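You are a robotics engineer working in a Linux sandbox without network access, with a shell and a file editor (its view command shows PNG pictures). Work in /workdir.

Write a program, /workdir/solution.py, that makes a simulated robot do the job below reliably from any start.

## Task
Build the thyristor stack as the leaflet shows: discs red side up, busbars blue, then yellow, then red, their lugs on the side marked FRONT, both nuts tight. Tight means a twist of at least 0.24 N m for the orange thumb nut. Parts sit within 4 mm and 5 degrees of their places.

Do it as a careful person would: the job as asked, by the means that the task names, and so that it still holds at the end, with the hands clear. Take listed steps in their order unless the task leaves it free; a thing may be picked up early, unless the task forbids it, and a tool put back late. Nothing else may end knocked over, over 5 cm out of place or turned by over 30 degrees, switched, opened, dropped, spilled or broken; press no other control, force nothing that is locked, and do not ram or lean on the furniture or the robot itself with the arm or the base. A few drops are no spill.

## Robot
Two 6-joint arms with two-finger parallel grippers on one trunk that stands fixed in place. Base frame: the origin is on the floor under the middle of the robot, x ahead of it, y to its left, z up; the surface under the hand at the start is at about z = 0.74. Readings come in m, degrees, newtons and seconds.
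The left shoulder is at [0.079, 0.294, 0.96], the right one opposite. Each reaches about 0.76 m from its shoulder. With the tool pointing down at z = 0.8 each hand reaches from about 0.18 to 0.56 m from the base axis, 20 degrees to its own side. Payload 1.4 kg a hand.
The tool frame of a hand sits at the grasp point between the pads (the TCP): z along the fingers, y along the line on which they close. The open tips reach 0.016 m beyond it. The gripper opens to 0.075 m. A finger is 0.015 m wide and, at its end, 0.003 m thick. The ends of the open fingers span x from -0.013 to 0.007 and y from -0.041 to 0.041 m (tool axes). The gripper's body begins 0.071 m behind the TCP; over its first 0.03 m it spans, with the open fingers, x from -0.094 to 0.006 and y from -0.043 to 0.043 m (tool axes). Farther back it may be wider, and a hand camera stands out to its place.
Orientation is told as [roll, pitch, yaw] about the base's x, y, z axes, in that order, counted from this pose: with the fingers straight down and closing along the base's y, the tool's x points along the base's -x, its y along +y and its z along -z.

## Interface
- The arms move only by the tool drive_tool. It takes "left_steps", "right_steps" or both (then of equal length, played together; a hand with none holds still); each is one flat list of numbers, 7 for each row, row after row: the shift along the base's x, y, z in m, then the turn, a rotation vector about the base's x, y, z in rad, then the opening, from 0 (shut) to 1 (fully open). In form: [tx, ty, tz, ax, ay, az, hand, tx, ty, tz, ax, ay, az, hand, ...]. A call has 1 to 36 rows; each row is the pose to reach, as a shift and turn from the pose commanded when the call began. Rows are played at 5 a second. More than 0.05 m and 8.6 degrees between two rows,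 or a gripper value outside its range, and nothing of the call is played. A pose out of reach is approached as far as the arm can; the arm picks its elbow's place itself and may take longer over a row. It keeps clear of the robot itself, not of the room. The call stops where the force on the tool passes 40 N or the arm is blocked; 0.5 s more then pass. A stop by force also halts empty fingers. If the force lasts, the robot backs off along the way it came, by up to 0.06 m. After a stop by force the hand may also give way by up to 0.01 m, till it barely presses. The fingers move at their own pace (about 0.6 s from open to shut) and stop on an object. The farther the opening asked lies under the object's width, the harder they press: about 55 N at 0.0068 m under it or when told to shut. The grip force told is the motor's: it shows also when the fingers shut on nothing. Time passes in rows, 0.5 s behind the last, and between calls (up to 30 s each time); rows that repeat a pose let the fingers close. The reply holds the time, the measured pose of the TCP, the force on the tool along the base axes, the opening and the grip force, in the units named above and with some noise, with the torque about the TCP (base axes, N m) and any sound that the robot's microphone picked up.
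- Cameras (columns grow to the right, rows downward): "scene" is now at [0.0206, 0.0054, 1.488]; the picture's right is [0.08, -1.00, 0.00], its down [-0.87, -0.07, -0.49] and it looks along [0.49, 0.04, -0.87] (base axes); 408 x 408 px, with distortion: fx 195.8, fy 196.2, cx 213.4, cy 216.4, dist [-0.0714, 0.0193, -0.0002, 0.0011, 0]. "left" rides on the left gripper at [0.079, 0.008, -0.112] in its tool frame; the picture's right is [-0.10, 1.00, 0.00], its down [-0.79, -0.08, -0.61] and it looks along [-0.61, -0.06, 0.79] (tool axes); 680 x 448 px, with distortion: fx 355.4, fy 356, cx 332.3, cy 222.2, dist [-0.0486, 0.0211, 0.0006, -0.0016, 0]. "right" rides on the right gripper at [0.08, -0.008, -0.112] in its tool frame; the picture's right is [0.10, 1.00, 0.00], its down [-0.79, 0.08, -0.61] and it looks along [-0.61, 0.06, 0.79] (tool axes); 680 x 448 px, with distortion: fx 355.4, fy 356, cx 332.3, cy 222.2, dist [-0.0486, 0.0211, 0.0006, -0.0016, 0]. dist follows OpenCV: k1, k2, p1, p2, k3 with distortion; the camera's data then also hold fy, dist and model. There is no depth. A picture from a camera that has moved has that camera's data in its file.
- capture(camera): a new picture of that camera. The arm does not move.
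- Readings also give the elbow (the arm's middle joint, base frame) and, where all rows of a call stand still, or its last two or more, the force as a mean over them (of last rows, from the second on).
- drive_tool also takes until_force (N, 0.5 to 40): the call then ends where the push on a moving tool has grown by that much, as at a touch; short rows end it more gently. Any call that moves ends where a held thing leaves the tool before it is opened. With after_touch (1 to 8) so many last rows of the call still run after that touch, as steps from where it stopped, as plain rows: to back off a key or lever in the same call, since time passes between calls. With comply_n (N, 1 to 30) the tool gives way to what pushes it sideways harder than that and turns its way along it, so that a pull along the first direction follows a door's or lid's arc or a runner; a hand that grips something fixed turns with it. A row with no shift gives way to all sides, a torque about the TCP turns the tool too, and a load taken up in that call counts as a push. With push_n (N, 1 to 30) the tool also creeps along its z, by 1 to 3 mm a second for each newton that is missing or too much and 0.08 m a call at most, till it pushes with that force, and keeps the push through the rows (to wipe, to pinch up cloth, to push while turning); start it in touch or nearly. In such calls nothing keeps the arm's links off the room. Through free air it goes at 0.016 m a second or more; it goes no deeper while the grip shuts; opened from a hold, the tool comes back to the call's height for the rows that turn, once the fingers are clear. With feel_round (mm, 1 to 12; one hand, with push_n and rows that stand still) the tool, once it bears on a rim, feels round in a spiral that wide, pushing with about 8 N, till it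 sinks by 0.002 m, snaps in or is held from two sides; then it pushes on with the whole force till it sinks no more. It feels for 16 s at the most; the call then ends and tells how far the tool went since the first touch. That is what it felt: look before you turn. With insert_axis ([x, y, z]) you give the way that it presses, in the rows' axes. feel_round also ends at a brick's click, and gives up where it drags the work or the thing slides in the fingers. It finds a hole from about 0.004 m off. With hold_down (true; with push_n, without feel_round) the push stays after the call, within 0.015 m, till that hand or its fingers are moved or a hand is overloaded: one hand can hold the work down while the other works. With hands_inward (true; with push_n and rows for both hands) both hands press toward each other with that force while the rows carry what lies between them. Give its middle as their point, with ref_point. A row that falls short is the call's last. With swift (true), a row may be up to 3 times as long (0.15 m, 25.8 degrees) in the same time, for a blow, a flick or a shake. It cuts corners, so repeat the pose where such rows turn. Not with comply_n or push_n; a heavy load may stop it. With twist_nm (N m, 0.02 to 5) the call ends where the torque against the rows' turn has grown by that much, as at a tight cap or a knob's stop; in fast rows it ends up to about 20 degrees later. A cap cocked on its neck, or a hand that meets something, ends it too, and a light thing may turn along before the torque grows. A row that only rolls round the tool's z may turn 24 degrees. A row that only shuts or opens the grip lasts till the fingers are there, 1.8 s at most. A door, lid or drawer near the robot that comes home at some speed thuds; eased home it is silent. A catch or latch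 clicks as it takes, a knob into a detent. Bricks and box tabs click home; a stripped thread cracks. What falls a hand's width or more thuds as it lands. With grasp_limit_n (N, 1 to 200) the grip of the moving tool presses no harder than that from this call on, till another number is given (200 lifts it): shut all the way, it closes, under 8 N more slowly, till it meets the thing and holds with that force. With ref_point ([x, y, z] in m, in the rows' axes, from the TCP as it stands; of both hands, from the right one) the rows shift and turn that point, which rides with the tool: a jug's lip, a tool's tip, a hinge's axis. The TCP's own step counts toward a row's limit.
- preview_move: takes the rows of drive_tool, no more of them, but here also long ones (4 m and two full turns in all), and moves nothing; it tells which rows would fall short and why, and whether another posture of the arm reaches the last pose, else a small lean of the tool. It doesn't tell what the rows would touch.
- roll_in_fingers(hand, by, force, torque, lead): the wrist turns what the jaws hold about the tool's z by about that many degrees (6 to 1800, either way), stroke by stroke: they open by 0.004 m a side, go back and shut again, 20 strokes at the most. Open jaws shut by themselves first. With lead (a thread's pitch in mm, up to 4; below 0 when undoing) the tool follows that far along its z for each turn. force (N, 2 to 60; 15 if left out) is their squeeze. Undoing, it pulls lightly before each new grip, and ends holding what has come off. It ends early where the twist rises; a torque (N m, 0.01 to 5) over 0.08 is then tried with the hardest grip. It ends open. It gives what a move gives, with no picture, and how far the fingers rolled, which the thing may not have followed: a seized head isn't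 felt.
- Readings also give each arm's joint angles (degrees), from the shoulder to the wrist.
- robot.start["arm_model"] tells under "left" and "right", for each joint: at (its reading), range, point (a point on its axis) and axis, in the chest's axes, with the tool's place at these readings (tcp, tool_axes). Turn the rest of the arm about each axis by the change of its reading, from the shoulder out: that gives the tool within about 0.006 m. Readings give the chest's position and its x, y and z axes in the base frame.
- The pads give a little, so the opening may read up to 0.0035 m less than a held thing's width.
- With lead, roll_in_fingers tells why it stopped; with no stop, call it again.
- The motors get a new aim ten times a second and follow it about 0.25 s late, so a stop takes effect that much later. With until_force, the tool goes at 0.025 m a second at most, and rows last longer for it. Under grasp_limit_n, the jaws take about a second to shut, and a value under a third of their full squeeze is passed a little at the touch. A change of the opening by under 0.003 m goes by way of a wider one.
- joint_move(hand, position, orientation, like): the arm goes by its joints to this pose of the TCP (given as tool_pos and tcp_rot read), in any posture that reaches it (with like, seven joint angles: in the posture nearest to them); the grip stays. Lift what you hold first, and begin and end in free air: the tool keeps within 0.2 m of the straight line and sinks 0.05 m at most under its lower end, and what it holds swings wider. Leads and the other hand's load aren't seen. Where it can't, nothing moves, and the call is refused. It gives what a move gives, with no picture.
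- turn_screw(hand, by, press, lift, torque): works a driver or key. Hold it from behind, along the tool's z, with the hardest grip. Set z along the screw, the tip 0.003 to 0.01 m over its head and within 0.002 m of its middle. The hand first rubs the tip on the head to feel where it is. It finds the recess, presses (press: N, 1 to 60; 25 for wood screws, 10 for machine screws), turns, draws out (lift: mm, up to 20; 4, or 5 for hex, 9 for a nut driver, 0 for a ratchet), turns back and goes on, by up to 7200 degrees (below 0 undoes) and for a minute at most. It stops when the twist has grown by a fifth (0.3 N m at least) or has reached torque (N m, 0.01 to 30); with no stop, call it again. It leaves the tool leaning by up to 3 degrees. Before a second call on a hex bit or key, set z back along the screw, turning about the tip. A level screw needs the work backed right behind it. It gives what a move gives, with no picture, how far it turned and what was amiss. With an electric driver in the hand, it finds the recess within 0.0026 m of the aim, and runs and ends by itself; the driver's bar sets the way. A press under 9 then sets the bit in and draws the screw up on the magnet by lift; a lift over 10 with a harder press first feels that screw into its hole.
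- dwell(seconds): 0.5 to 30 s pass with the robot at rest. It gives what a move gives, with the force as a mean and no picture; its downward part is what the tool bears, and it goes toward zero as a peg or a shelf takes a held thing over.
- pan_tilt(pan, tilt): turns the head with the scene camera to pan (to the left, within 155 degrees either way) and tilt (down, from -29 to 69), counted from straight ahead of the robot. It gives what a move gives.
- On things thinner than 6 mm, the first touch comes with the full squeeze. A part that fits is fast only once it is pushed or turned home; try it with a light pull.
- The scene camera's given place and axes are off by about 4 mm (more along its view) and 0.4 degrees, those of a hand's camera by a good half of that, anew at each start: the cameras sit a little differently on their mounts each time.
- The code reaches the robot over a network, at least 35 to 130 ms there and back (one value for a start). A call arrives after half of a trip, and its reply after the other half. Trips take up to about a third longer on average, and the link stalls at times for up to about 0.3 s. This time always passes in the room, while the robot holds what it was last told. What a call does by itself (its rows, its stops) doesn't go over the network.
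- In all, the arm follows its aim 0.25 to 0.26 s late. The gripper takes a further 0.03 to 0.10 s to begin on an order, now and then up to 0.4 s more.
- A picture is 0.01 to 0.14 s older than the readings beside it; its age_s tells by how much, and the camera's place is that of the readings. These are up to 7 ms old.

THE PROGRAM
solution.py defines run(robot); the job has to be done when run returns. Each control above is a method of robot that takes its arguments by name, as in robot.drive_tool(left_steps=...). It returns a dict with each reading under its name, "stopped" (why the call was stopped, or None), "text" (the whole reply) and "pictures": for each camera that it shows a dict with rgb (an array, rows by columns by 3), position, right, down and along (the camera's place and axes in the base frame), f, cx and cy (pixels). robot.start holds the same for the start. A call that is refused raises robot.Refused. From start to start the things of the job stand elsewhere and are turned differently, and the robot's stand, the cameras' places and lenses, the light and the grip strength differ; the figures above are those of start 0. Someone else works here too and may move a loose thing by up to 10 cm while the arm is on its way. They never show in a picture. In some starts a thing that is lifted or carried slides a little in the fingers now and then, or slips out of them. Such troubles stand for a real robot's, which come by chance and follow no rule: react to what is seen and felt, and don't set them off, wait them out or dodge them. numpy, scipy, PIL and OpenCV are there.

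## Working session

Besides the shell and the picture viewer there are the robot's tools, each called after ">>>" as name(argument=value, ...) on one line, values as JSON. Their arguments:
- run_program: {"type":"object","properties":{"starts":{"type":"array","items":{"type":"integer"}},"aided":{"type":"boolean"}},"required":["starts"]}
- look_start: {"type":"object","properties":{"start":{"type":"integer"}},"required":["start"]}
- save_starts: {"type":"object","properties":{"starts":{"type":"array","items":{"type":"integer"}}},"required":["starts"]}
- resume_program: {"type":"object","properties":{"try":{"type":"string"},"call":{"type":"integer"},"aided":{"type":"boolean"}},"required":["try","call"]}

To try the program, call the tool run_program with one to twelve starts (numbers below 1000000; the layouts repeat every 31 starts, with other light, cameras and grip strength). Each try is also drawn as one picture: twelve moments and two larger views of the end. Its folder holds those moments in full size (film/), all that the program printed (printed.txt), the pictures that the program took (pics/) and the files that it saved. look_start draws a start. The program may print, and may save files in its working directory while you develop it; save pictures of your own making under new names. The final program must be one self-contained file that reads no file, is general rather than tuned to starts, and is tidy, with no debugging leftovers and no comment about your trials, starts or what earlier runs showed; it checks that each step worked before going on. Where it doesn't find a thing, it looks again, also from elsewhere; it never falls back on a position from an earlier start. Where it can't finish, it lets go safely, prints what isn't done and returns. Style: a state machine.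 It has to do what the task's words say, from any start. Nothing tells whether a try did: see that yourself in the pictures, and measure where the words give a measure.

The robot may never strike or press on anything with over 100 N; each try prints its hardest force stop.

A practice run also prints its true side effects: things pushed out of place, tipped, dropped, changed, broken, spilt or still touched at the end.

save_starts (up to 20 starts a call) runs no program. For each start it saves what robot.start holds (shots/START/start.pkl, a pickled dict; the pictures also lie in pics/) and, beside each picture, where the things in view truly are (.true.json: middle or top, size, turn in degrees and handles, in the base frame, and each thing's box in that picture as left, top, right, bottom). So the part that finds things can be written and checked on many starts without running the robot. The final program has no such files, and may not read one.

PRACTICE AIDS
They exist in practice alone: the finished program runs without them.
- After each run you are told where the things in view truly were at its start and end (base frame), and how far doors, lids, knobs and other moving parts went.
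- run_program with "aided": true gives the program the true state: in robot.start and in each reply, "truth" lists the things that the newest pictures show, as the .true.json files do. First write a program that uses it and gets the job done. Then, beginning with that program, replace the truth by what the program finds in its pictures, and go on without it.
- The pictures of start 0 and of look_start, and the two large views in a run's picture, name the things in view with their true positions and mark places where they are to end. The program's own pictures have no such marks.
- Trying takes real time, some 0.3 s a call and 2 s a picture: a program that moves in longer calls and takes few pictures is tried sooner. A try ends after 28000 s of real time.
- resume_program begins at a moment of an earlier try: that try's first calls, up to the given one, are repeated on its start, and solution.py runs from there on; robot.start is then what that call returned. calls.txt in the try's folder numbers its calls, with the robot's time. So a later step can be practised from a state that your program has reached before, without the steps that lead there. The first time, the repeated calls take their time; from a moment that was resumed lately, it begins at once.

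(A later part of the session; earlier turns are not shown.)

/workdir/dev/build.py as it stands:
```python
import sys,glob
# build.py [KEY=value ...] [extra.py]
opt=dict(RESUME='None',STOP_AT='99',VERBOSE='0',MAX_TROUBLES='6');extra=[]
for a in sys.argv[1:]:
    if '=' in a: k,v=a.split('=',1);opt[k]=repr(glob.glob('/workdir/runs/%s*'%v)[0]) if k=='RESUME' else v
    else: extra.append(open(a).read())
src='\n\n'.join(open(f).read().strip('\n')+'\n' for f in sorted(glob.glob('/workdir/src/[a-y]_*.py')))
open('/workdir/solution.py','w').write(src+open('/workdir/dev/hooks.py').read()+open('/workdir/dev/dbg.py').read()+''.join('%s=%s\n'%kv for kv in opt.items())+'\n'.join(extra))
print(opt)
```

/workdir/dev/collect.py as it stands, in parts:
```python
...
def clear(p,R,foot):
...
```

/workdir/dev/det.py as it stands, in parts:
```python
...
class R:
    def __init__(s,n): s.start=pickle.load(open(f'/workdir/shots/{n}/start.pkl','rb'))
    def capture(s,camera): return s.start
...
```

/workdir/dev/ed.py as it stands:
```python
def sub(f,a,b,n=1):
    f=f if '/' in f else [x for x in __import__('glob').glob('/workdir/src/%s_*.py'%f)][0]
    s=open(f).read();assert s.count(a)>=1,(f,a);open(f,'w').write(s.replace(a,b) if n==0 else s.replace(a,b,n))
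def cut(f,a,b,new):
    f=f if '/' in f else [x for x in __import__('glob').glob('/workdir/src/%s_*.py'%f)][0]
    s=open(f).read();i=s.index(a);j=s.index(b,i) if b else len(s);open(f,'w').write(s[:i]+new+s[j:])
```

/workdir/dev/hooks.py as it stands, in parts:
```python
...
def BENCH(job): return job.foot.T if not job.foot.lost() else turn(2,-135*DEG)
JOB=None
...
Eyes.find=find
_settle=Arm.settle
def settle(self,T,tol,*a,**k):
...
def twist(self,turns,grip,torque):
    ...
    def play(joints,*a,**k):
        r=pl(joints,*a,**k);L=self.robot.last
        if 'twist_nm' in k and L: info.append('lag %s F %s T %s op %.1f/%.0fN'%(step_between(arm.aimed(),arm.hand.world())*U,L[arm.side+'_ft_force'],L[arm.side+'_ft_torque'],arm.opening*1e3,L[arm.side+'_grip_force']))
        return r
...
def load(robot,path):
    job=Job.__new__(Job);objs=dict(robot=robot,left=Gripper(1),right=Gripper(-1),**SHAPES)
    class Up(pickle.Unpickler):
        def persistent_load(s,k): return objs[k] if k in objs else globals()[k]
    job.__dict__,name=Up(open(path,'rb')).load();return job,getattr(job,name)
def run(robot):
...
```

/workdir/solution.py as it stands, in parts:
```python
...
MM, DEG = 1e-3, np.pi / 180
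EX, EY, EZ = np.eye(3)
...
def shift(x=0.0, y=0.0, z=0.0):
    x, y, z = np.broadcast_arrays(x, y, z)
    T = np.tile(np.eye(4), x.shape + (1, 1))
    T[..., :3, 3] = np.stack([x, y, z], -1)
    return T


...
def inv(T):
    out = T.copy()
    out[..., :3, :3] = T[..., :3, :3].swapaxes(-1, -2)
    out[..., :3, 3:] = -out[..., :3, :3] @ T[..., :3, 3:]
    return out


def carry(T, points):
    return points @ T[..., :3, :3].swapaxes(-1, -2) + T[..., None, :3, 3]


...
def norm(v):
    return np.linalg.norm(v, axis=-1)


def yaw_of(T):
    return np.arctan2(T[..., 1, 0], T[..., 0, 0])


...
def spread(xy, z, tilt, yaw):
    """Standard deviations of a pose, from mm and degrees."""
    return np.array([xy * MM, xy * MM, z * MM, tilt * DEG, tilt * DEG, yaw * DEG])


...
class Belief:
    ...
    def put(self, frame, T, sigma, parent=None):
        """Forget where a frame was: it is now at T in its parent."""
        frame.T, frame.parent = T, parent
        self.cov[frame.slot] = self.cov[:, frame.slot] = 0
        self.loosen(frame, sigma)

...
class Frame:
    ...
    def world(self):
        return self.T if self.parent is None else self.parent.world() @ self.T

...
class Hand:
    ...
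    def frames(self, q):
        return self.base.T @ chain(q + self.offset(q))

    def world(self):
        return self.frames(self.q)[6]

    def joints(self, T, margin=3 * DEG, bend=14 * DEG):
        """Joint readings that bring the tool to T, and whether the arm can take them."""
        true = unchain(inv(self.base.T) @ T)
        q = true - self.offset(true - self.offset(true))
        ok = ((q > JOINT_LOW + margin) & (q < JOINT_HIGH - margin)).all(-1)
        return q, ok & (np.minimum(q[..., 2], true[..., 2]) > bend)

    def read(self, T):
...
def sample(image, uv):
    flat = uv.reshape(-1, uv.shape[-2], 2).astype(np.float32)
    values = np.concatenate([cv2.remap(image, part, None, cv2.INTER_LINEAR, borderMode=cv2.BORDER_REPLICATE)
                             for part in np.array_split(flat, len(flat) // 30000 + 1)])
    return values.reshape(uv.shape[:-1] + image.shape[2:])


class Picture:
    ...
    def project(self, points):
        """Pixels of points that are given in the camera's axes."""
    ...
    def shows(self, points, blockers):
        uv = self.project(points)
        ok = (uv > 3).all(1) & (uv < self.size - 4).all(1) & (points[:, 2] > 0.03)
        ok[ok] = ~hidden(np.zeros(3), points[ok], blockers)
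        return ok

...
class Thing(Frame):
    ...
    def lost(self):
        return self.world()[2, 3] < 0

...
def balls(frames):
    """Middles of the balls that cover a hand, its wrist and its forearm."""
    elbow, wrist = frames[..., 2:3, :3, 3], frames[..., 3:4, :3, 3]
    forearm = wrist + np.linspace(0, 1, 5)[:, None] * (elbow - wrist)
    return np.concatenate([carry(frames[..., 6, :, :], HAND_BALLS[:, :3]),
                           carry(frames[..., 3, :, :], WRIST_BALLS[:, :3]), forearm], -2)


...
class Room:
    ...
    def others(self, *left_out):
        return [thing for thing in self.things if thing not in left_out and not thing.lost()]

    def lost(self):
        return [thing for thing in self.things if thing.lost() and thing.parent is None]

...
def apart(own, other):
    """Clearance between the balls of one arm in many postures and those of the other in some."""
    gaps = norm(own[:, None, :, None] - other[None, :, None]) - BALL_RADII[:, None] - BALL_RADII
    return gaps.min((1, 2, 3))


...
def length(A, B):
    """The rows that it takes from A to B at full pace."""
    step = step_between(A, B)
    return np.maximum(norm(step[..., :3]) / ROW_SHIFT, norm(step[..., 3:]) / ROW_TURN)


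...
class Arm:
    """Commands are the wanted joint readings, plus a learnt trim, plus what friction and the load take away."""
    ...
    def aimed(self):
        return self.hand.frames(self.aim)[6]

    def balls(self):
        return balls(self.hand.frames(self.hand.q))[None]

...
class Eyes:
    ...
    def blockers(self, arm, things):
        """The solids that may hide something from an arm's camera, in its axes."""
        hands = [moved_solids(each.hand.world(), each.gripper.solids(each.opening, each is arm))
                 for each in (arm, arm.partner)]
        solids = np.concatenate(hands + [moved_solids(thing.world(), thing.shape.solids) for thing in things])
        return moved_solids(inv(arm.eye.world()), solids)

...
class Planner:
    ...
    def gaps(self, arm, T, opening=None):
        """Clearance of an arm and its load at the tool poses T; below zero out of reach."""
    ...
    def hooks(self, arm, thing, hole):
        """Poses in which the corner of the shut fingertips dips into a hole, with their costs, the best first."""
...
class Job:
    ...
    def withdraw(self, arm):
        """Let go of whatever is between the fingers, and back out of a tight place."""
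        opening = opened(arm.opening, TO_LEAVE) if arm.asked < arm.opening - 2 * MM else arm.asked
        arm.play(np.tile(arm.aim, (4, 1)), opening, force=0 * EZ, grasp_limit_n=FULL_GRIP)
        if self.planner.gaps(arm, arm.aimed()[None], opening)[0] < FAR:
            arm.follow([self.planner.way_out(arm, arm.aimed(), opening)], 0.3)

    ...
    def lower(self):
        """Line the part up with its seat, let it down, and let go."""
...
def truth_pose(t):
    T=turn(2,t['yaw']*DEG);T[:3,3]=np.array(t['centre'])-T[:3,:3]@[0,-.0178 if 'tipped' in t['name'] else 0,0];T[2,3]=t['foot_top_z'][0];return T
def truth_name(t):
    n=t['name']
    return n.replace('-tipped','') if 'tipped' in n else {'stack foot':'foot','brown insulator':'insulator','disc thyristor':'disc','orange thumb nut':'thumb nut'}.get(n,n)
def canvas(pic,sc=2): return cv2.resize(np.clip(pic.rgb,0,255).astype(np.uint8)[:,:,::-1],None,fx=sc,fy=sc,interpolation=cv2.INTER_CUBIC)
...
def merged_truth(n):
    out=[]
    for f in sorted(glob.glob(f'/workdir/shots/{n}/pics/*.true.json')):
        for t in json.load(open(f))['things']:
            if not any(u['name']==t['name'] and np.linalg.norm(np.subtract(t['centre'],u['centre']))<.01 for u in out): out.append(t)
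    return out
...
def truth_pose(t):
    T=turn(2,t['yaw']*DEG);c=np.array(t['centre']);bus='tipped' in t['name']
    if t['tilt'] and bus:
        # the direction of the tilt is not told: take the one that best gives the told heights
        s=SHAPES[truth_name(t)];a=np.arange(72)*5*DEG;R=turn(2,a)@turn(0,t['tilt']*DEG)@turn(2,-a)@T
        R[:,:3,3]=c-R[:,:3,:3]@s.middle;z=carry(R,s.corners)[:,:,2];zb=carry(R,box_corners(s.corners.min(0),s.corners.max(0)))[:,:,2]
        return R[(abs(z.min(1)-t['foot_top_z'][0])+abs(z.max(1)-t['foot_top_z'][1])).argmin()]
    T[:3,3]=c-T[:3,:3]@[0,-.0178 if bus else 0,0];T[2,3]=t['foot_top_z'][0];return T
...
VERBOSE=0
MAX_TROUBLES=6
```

```bash
cd /workdir; cat > dev/mock.py <<'E'
# offline run of the planner with perfect execution:  mock.py start...
import sys,pickle,glob,subprocess,os
exec(open('/workdir/solution.py').read())
RESUME=None;VERBOSE=0;MAX_TROUBLES=3
class Robot:
    class Refused(Exception): pass
    def __init__(s,n):
        s.start=pickle.load(open(f'/workdir/shots/{n}/start.pkl','rb'));s.tr=merged_truth(n);s.state=dict(s.start)
        if n==12: s.tr.append(dict(name='stack foot',centre=[.544,-.021,.83],yaw=-135,tilt=0,foot_top_z=[.74,.9]))
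    def capture(s,camera): return s.start
    def pan_tilt(s,**k): return dict(s.state,stopped=None)
    def drive_tool(s,**kw): return dict(s.state,stopped=None)
ROWS=[0]
def _p(self,joints,opening=None,force=None,**o):
    JOB.robot.n+=1;ROWS[0]+=len(joints)
    assert self.hand.joints(self.hand.frames(joints)[:,6],0,5*DEG)[1].all(),'rows out of reach'
    self.aim=self.hand.q=joints[-1]
    if opening is not None:
        self.asked=self.opening=np.ravel(opening)[-1]
        m=JOB.move
        if self.asked==0 and m and m.arm is self and len(joints)==1 and hasattr(m,'grip') and length(self.aimed(),m.thing.world()@m.grip)<.2: self.opening=m.width
def play(self,joints,opening=None,force=None,**o):
    _p(self,joints,opening,force)
    if o.get('grasp_limit_n',200)<200: self.opening=.031
    if o.get('twist_nm',0)>.3: self.aim=self.hand.q=joints[2];return 'twist'
Arm.play=play
def look(self,arm):
    JOB.robot.n+=1;tr=JOB.robot.r.tr;V=inv(arm.eye.world())
    for t in list(tr):
        if truth_name(t) not in SHAPES: continue
        T=truth_pose(t);sh=SHAPES[truth_name(t)]
        p=carry(V@T,sh.spots[:,:3])
        if arm.picture.shows(p,self.blockers(arm,[])).mean()>.85 and norm(p).max()<.65:
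            th=[x for x in self.room.lost() if x.shape.name==sh.name][0];self.belief.put(th,T,spread(1,1,1,1));tr[:]=[u for u in tr if u is not t]
    return self.room.others()
Eyes.look=look
Eyes.lettered=lambda s,arm,points:True if arm.picture.shows(carry(inv(arm.eye.world()),points),s.blockers(arm,s.room.others())).mean()>.5 else None
def look_round(self,arm):
    self.look(arm);room=self.room;points = carry(inv(arm.eye.world()), room.patches + 0.025 * EZ)
    room.unseen -= arm.picture.shows(points, self.blockers(arm, room.others())) & (norm(points) < 0.55)
Eyes.look_round=look_round
_fl=Eyes.find_leaflet
def fl(self,data):
    if not _fl(self,data):
        F=truth_pose([t for t in JOB.robot.r.tr if t['name']=='stack foot'][0]);self.belief.put(self.room.leaflet,F@shift(0,.28,0),spread(1,1,1,1))
    return True
Eyes.find_leaflet=fl
save=lambda *a:0
COUNT={}
def log(job,*a):
    if a[0].isupper(): COUNT[a[0]]=COUNT.get(a[0],0)+1
    if a[0] in('TROUBLE','GIVE_UP') or len(sys.argv)==2 and a[0].isupper(): print(' ',*a,flush=True)
_route=Planner.route
def route(self,arm,goal,opening):
    try: return _route(self,arm,goal,opening)
    except Trouble:
        ends=np.array([arm.aimed(),goal]);B=inv(BENCH(JOB))
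        print('   route fails: held',arm.held and arm.held.shape.name,'ends',(B@ends)[:,:3,3]*1e3,'gaps',self.gaps(arm,ends,opening)*1e3,'q',arm.hand.joints(ends)[0]/DEG,'apart',apart(balls(arm.hand.frames(arm.hand.joints(ends)[0])),arm.partner.balls())*1e3,'partner',(B@arm.partner.aimed())[:3,3]*1e3);raise
Planner.route=route
for n in map(int,sys.argv[1:]):
    ROWS[0]=0;COUNT.clear();t0=time.time();print('start',n,flush=True);run(Robot(n));print('  calls',JOB.robot.n,'rows',ROWS[0],'stack',len(JOB.stack)-1,*['%s %d'%(k.lower(),COUNT.get(k,0)) for k in('SEARCH','HAUL','SET_ASIDE')],'%.0fs'%(time.time()-t0),flush=True)
E
python3 - <<'E'
exec(open('dev/ed.py').read())
sub('/workdir/dev/hooks.py',"_settle=Arm.settle","""_lettered=Eyes.lettered
def lettered(self,arm,points):
    r=_lettered(self,arm,points);p=carry(inv(arm.eye.world()),points);shown=arm.picture.shows(p,self.blockers(arm,self.room.others()))
    if shown.any(): log(JOB,' lettered',r,'shown %.2f'%shown.mean(),np.percentile(sample(arm.picture.smooth,arm.picture.project(p[shown])[None])[0,:,0],[15,50,85]))
    return r
Eyes.lettered=lettered
_look_round=Eyes.look_round
def look_round(self,arm):
    _look_round(self,arm);room=self.room;B=inv(BENCH(JOB));c=carry(B@room.mat.T,room.mat.shape.corners)[:,:2];L=B@room.leaflet.T
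    log(JOB,' room mat',c.min(0)*1e3,c.max(0)*1e3,'leaflet',L[:3,3]*1e3,round(yaw_of(L)/DEG),'lost',[t.shape.name for t in room.lost()],'unseen',(room.unseen>0).sum())
Eyes.look_round=look_round
_settle=Arm.settle""")
E
python3 dev/build.py; mkdir -p /tmp/mk; cd /tmp/mk; timeout 500 python3 /workdir/dev/mock.py 0
```

```text
{'RESUME': 'None', 'STOP_AT': '99', 'VERBOSE': '0', 'MAX_TROUBLES': '6'}
start 0
  SURVEY 2s 
  SEARCH 2s 
  SEARCH 2s 
  SEARCH 2s 
  SEARCH 2s 
  SEARCH 3s 
  SEARCH 3s 
  SEARCH 3s 
  SEARCH 3s 
  READ_FOOT 3s 
  CHOOSE 4s 
  FETCH 7s insulator left cost 12.5 lean 20 at [ 0. -0.  7.] w42 from [  52. -113.]/159 to [  27. -134.]/158
  SET_ASIDE 7s 
  CHOOSE 7s 
  FETCH 9s insulator left cost 10.0 lean 61 at [ 0.  0. 12.] w42 from [  27. -134.]/158 to STACK tilt 0 z 18
  BRING 9s 
  LOWER 9s 
  CHECK 9s 
  CHOOSE 9s 
  FETCH 9s blue busbar left cost 2.0 lean 44 at [-22. -48.   9.] w18 from [ 179. -109.]/-73 to STACK tilt 0 z 33
  BRING 10s 
  LOWER 10s 
  CHECK 10s 
  CHOOSE 10s 
  FETCH 11s cooling block left cost 9.1 lean 28 at [ 0. -0.  9.] w56 from [-155.  -81.]/-7 to [ 177. -168.]/-144
  SET_ASIDE 11s 
  CHOOSE 12s 
  FETCH 12s cooling block right cost 5.7 lean 56 at [-48.  -0.  10.] w56 from [ 177. -168.]/-144 to STACK tilt 0 z 36
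  BRING 12s 
  LOWER 13s 
  CHECK 13s 
  CHOOSE 13s 
  FETCH 14s disc left cost 5.8 lean 69 at [0. 0. 8.] w50 from [ -77. -193.]/-14 to STACK tilt 0 z 58
  BRING 14s 
  LOWER 15s 
  CHECK 15s 
  CHOOSE 15s 
  FETCH 15s yellow busbar left cost 1.8 lean 44 at [ -0. -48.   9.] w18 from [175.  20.]/10 to STACK tilt 0 z 79
  BRING 15s 
  LOWER 15s 
  CHECK 15s 
  CHOOSE 15s 
  FETCH 16s cooling block left cost 7.8 lean 35 at [-0.  0.  9.] w56 from [-190. -194.]/-23 to [ -95. -163.]/-49
  SET_ASIDE 16s 
  CHOOSE 16s 
  FETCH 17s cooling block right cost 5.0 lean 56 at [34. -0. 10.] w56 from [ -95. -163.]/-49 to STACK tilt 0 z 82
  BRING 17s 
  LOWER 17s 
  CHECK 17s 
  CHOOSE 17s 
  FETCH 18s disc right cost 4.7 lean 60 at [0. 0. 8.] w50 from [  40. -202.]/-79 to STACK tilt 0 z 104
  BRING 18s 
  LOWER 18s 
  CHECK 18s 
  CHOOSE 18s 
  FETCH 18s red busbar right cost 2.6 lean 28 at [ 22. -48.  12.] w4 from [159. 119.]/10 to STACK tilt 0 z 123
  BRING 19s 
  LOWER 19s 
  CHECK 19s 
  CHOOSE 19s 
  HAUL 20s cooling block left cost 16.4 from [-197.   12.]/-2 to [-129.  -43.]/-42 joints [-19.28  62.98  54.09   0.25  -1.66  -2.92]
  CHOOSE 20s 
  FETCH 21s cooling block left cost 7.0 lean 28 at [-15.  -0.   9.] w56 from [-129.  -43.]/-42 to [   9. -170.]/4
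  SET_ASIDE 21s 
  CHOOSE 21s 
  FETCH 21s cooling block right cost 3.3 lean 35 at [-0. -0.  9.] w56 from [   9. -170.]/4 to STACK tilt 0 z 127
  BRING 21s 
  LOWER 22s 
  CHECK 22s 
  CHOOSE 22s 
  FETCH 22s insulator left cost 4.3 lean 48 at [0. 0. 8.] w42 from [-33. -95.]/3 to STACK tilt 0 z 149
  BRING 23s 
  LOWER 23s 
  CHECK 23s 
  CHOOSE 23s 
  HAUL 24s clamp bar left cost 27.2 from [-170.  107.]/-14 to [-176.   48.]/-84 joints [-23.5   82.79  20.94   7.8  -10.88  21.96]
  CHOOSE 24s 
  FETCH 25s clamp bar left cost 7.4 lean 48 at [20. -0.  7.] w30 from [-176.   48.]/-84 to [ -37. -131.]/-5
  SET_ASIDE 25s 
  CHOOSE 25s 
  FETCH 25s clamp bar right cost 3.4 lean 40 at [0. 0. 7.] w30 from [ -37. -131.]/-5 to STACK tilt 0 z 166
  BRING 26s 
  LOWER 26s 
  CHECK 26s 
  CHOOSE 26s 
  FETCH 26s thumb nut right cost 7.4 lean 48 at [ 0.  0. 11.] w31 from [-64. 124.]/-107 to STACK tilt 0 z 188
  BRING 27s 
  THREAD 27s 
  CHOOSE 27s 
  REACH_NUT 27s 
  RUN_DOWN 28s 
  RUN_DOWN 28s 
  RUN_DOWN 28s 
  RUN_DOWN 28s 
  RUN_DOWN 28s 
  RUN_DOWN 28s 
  RUN_DOWN 28s 
  TIGHTEN 28s 
  CHOOSE 28s 
  FETCH 28s thumb nut right cost 6.0 lean 40 at [ 0. -0. 11.] w31 from [ 58. 116.]/-158 to STACK tilt 0 z 188
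  BRING 28s 
  THREAD 29s 
  CHOOSE 29s 
  REACH_NUT 29s 
  RUN_DOWN 29s 
  RUN_DOWN 29s 
  RUN_DOWN 29s 
  RUN_DOWN 29s 
  RUN_DOWN 29s 
  RUN_DOWN 29s 
  RUN_DOWN 29s 
  TIGHTEN 29s 
  CHOOSE 29s 
  FINISH 29s 
The stack is built, and both nuts are tight.
  calls 618 rows 3389 stack 13 search 8 haul 2 set_aside 5 29s
```

```bash
cd /tmp/mk; (nice -n 19 timeout 3000 python3 /workdir/dev/mock.py $(seq 1 30) > /tmp/mk/all.txt 2>&1 &)
```

```text
(no output)
```

>>> run_program(starts=[0,22], aided=true)

```text
start 0: the program ran to its end; ended at 2054 s after 1105 calls; force stops 0; side effects: none; picture: runs/017_start0/film.png
truly, at the start (base frame, m): brown insulator middle [0.5, 0.069, 0.749], turned -132.0 degrees; blue-tipped busbar middle [0.346, -0.058, 0.763], turned 152.0 degrees; cooling block middle [0.541, 0.25, 0.752], turned -158.0 degrees; disc thyristor middle [0.462, 0.17, 0.75], turned -149.0 degrees; yellow-tipped busbar middle [0.42, -0.149, 0.762], turned -125.0 degrees; cooling block middle [0.596, 0.146, 0.752], turned -142.0 degrees; disc thyristor middle [0.373, 0.094, 0.75], turned 146.0 degrees; red-tipped busbar middle [0.501, -0.207, 0.762], turned -125.0 degrees; cooling block middle [0.692, 0.11, 0.752], turned -137.0 degrees; brown insulator middle [0.427, 0.022, 0.749], turned 24.0 degrees; clamp bar middle [0.74, 0.024, 0.745], turned -149.0 degrees; orange thumb nut middle [0.677, -0.064, 0.75], turned 118.0 degrees; orange thumb nut middle [0.585, -0.144, 0.75], turned 67.0 degrees; busbar rest middle [0.434, -0.159, 0.745], turned -125.0 degrees; stack foot middle [0.544, -0.021, 0.834], turned -135.0 degrees
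truly, at the end (base frame, m): brown insulator middle [0.552, -0.02, 0.897], turned -72.0 degrees; blue-tipped busbar middle [0.54, -0.009, 0.785], turned -134.0 degrees; cooling block middle [0.552, -0.02, 0.833], turned -134.0 degrees; disc thyristor middle [0.552, -0.02, 0.808], turned -169.0 degrees; yellow-tipped busbar middle [0.54, -0.008, 0.83], turned -133.0 degrees; cooling block middle [0.552, -0.02, 0.789], turned 46.0 degrees; disc thyristor middle [0.553, -0.019, 0.853], turned -175.0 degrees; red-tipped busbar middle [0.539, -0.006, 0.875], turned -134.0 degrees; cooling block middle [0.552, -0.02, 0.878], turned -135.0 degrees; clamp bar middle [0.554, -0.02, 0.912], turned -134.0 degrees; orange thumb nut middle [0.523, -0.049, 0.933], turned 74.0 degrees; orange thumb nut middle [0.582, 0.011, 0.923], turned 132.0 degrees; stack foot middle [0.553, -0.019, 0.834], turned -134.0 degrees; busbar rest middle [0.434, -0.159, 0.745], turned -125.0 degrees; leaflet middle [0.747, -0.233, 0.873], turned -128.0 degrees
truly, parts that move: printer power switch slides from 0 (shut) to 10 (open) mm: 0 at the start, 0 to 0 on the way, 0 at the end
#633 TROUBLE the stack is not seen under the part
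Trouble: the stack is not seen under the part.
#638 TROUBLE the stack is not seen under the part
Trouble: the stack is not seen under the part.
#645 TROUBLE the stack is not seen under the part
Trouble: the stack is not seen under the part.
#782 TROUBLE the fingers missed the nut
Trouble: the fingers missed the nut.
#1085 TROUBLE the nut does not come tight
Trouble: the nut does not come tight.
#1095 TROUBLE the nut does not come tight
Trouble: the nut does not come tight.
#1105 TROUBLE the nut does not come tight

start 22: the program ran to its end; ended at 2559 s after 1763 calls; force stops 0; side effects: none; picture: runs/017_start22/film.png
truly, at the start (base frame, m): brown insulator middle [0.533, 0.13, 0.749], turned -138.0 degrees; blue-tipped busbar middle [0.385, 0.012, 0.758], turned 125.0 degrees; cooling block middle [0.571, 0.256, 0.752], turned -143.0 degrees; disc thyristor middle [0.477, 0.187, 0.75], turned -153.0 degrees; yellow-tipped busbar middle [0.444, -0.08, 0.762], turned -142.0 degrees; cooling block middle [0.629, 0.183, 0.752], turned -140.0 degrees; disc thyristor middle [0.416, 0.1, 0.75], turned -133.0 degrees; red-tipped busbar middle [0.506, -0.158, 0.762], turned -142.0 degrees; cooling block middle [0.698, 0.133, 0.752], turned -139.0 degrees; brown insulator middle [0.504, 0.055, 0.749], turned -36.0 degrees; clamp bar middle [0.761, 0.077, 0.745], turned -132.0 degrees; orange thumb nut middle [0.691, -0.01, 0.75], turned -154.0 degrees; orange thumb nut middle [0.647, -0.051, 0.75], turned -126.0 degrees; busbar rest middle [0.455, -0.093, 0.745], turned -142.0 degrees; stack foot middle [0.58, 0.014, 0.834], turned -135.0 degrees
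truly, at the end (base frame, m): brown insulator middle [0.58, 0.014, 0.765], turned -148.0 degrees; blue-tipped busbar middle [0.385, 0.012, 0.758], turned 125.0 degrees; cooling block middle [0.571, 0.256, 0.752], turned -143.0 degrees; disc thyristor middle [0.477, 0.187, 0.75], turned -153.0 degrees; yellow-tipped busbar middle [0.444, -0.08, 0.762], turned -142.0 degrees; cooling block middle [0.629, 0.183, 0.752], turned -140.0 degrees; disc thyristor middle [0.416, 0.1, 0.75], turned -133.0 degrees; red-tipped busbar middle [0.506, -0.158, 0.762], turned -142.0 degrees; cooling block middle [0.698, 0.133, 0.752], turned -139.0 degrees; brown insulator middle [0.488, 0.094, 0.749], turned -34.0 degrees; clamp bar middle [0.761, 0.077, 0.745], turned -132.0 degrees; orange thumb nut middle [0.664, -0.117, 0.75], turned -138.0 degrees; orange thumb nut middle [0.627, -0.138, 0.75], turned -101.0 degrees; stack foot middle [0.58, 0.014, 0.834], turned -135.0 degrees; busbar rest middle [0.455, -0.093, 0.745], turned -142.0 degrees; leaflet middle [0.777, -0.186, 0.873], turned -120.0 degrees
truly, parts that move: printer power switch slides from 0 (shut) to 10 (open) mm: 0 at the start, 0 to 0 on the way, 0 at the end; print button slides from 0 (shut) to 2 (open) mm: -0 at the start, -0 to -0 on the way, -0 at the end
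#56 TROUBLE the insulator does not sit in its place
Trouble: the insulator does not sit in its place.
#955 TROUBLE a move was refused (row 1 steps farther than a row can; nothing moved)
Trouble: a move was refused (row 1 steps farther than a row can; nothing moved).
#962 TROUBLE a move was refused (row 1 steps farther than a row can; nothing moved)
Trouble: a move was refused (row 1 steps farther than a row can; nothing moved).
#974 TROUBLE the insulator is not seen
Trouble: the insulator is not seen.
#1039 TROUBLE the insulator slipped out
Trouble: the insulator slipped out.
#1753 TROUBLE a move was refused (row 1 steps farther than a row can; nothing moved)
Trouble: a move was refused (row 1 steps farther than a row can; nothing moved).
#1763 TROUBLE a move was refused (row 1 steps farther than a row can; nothing moved)
```

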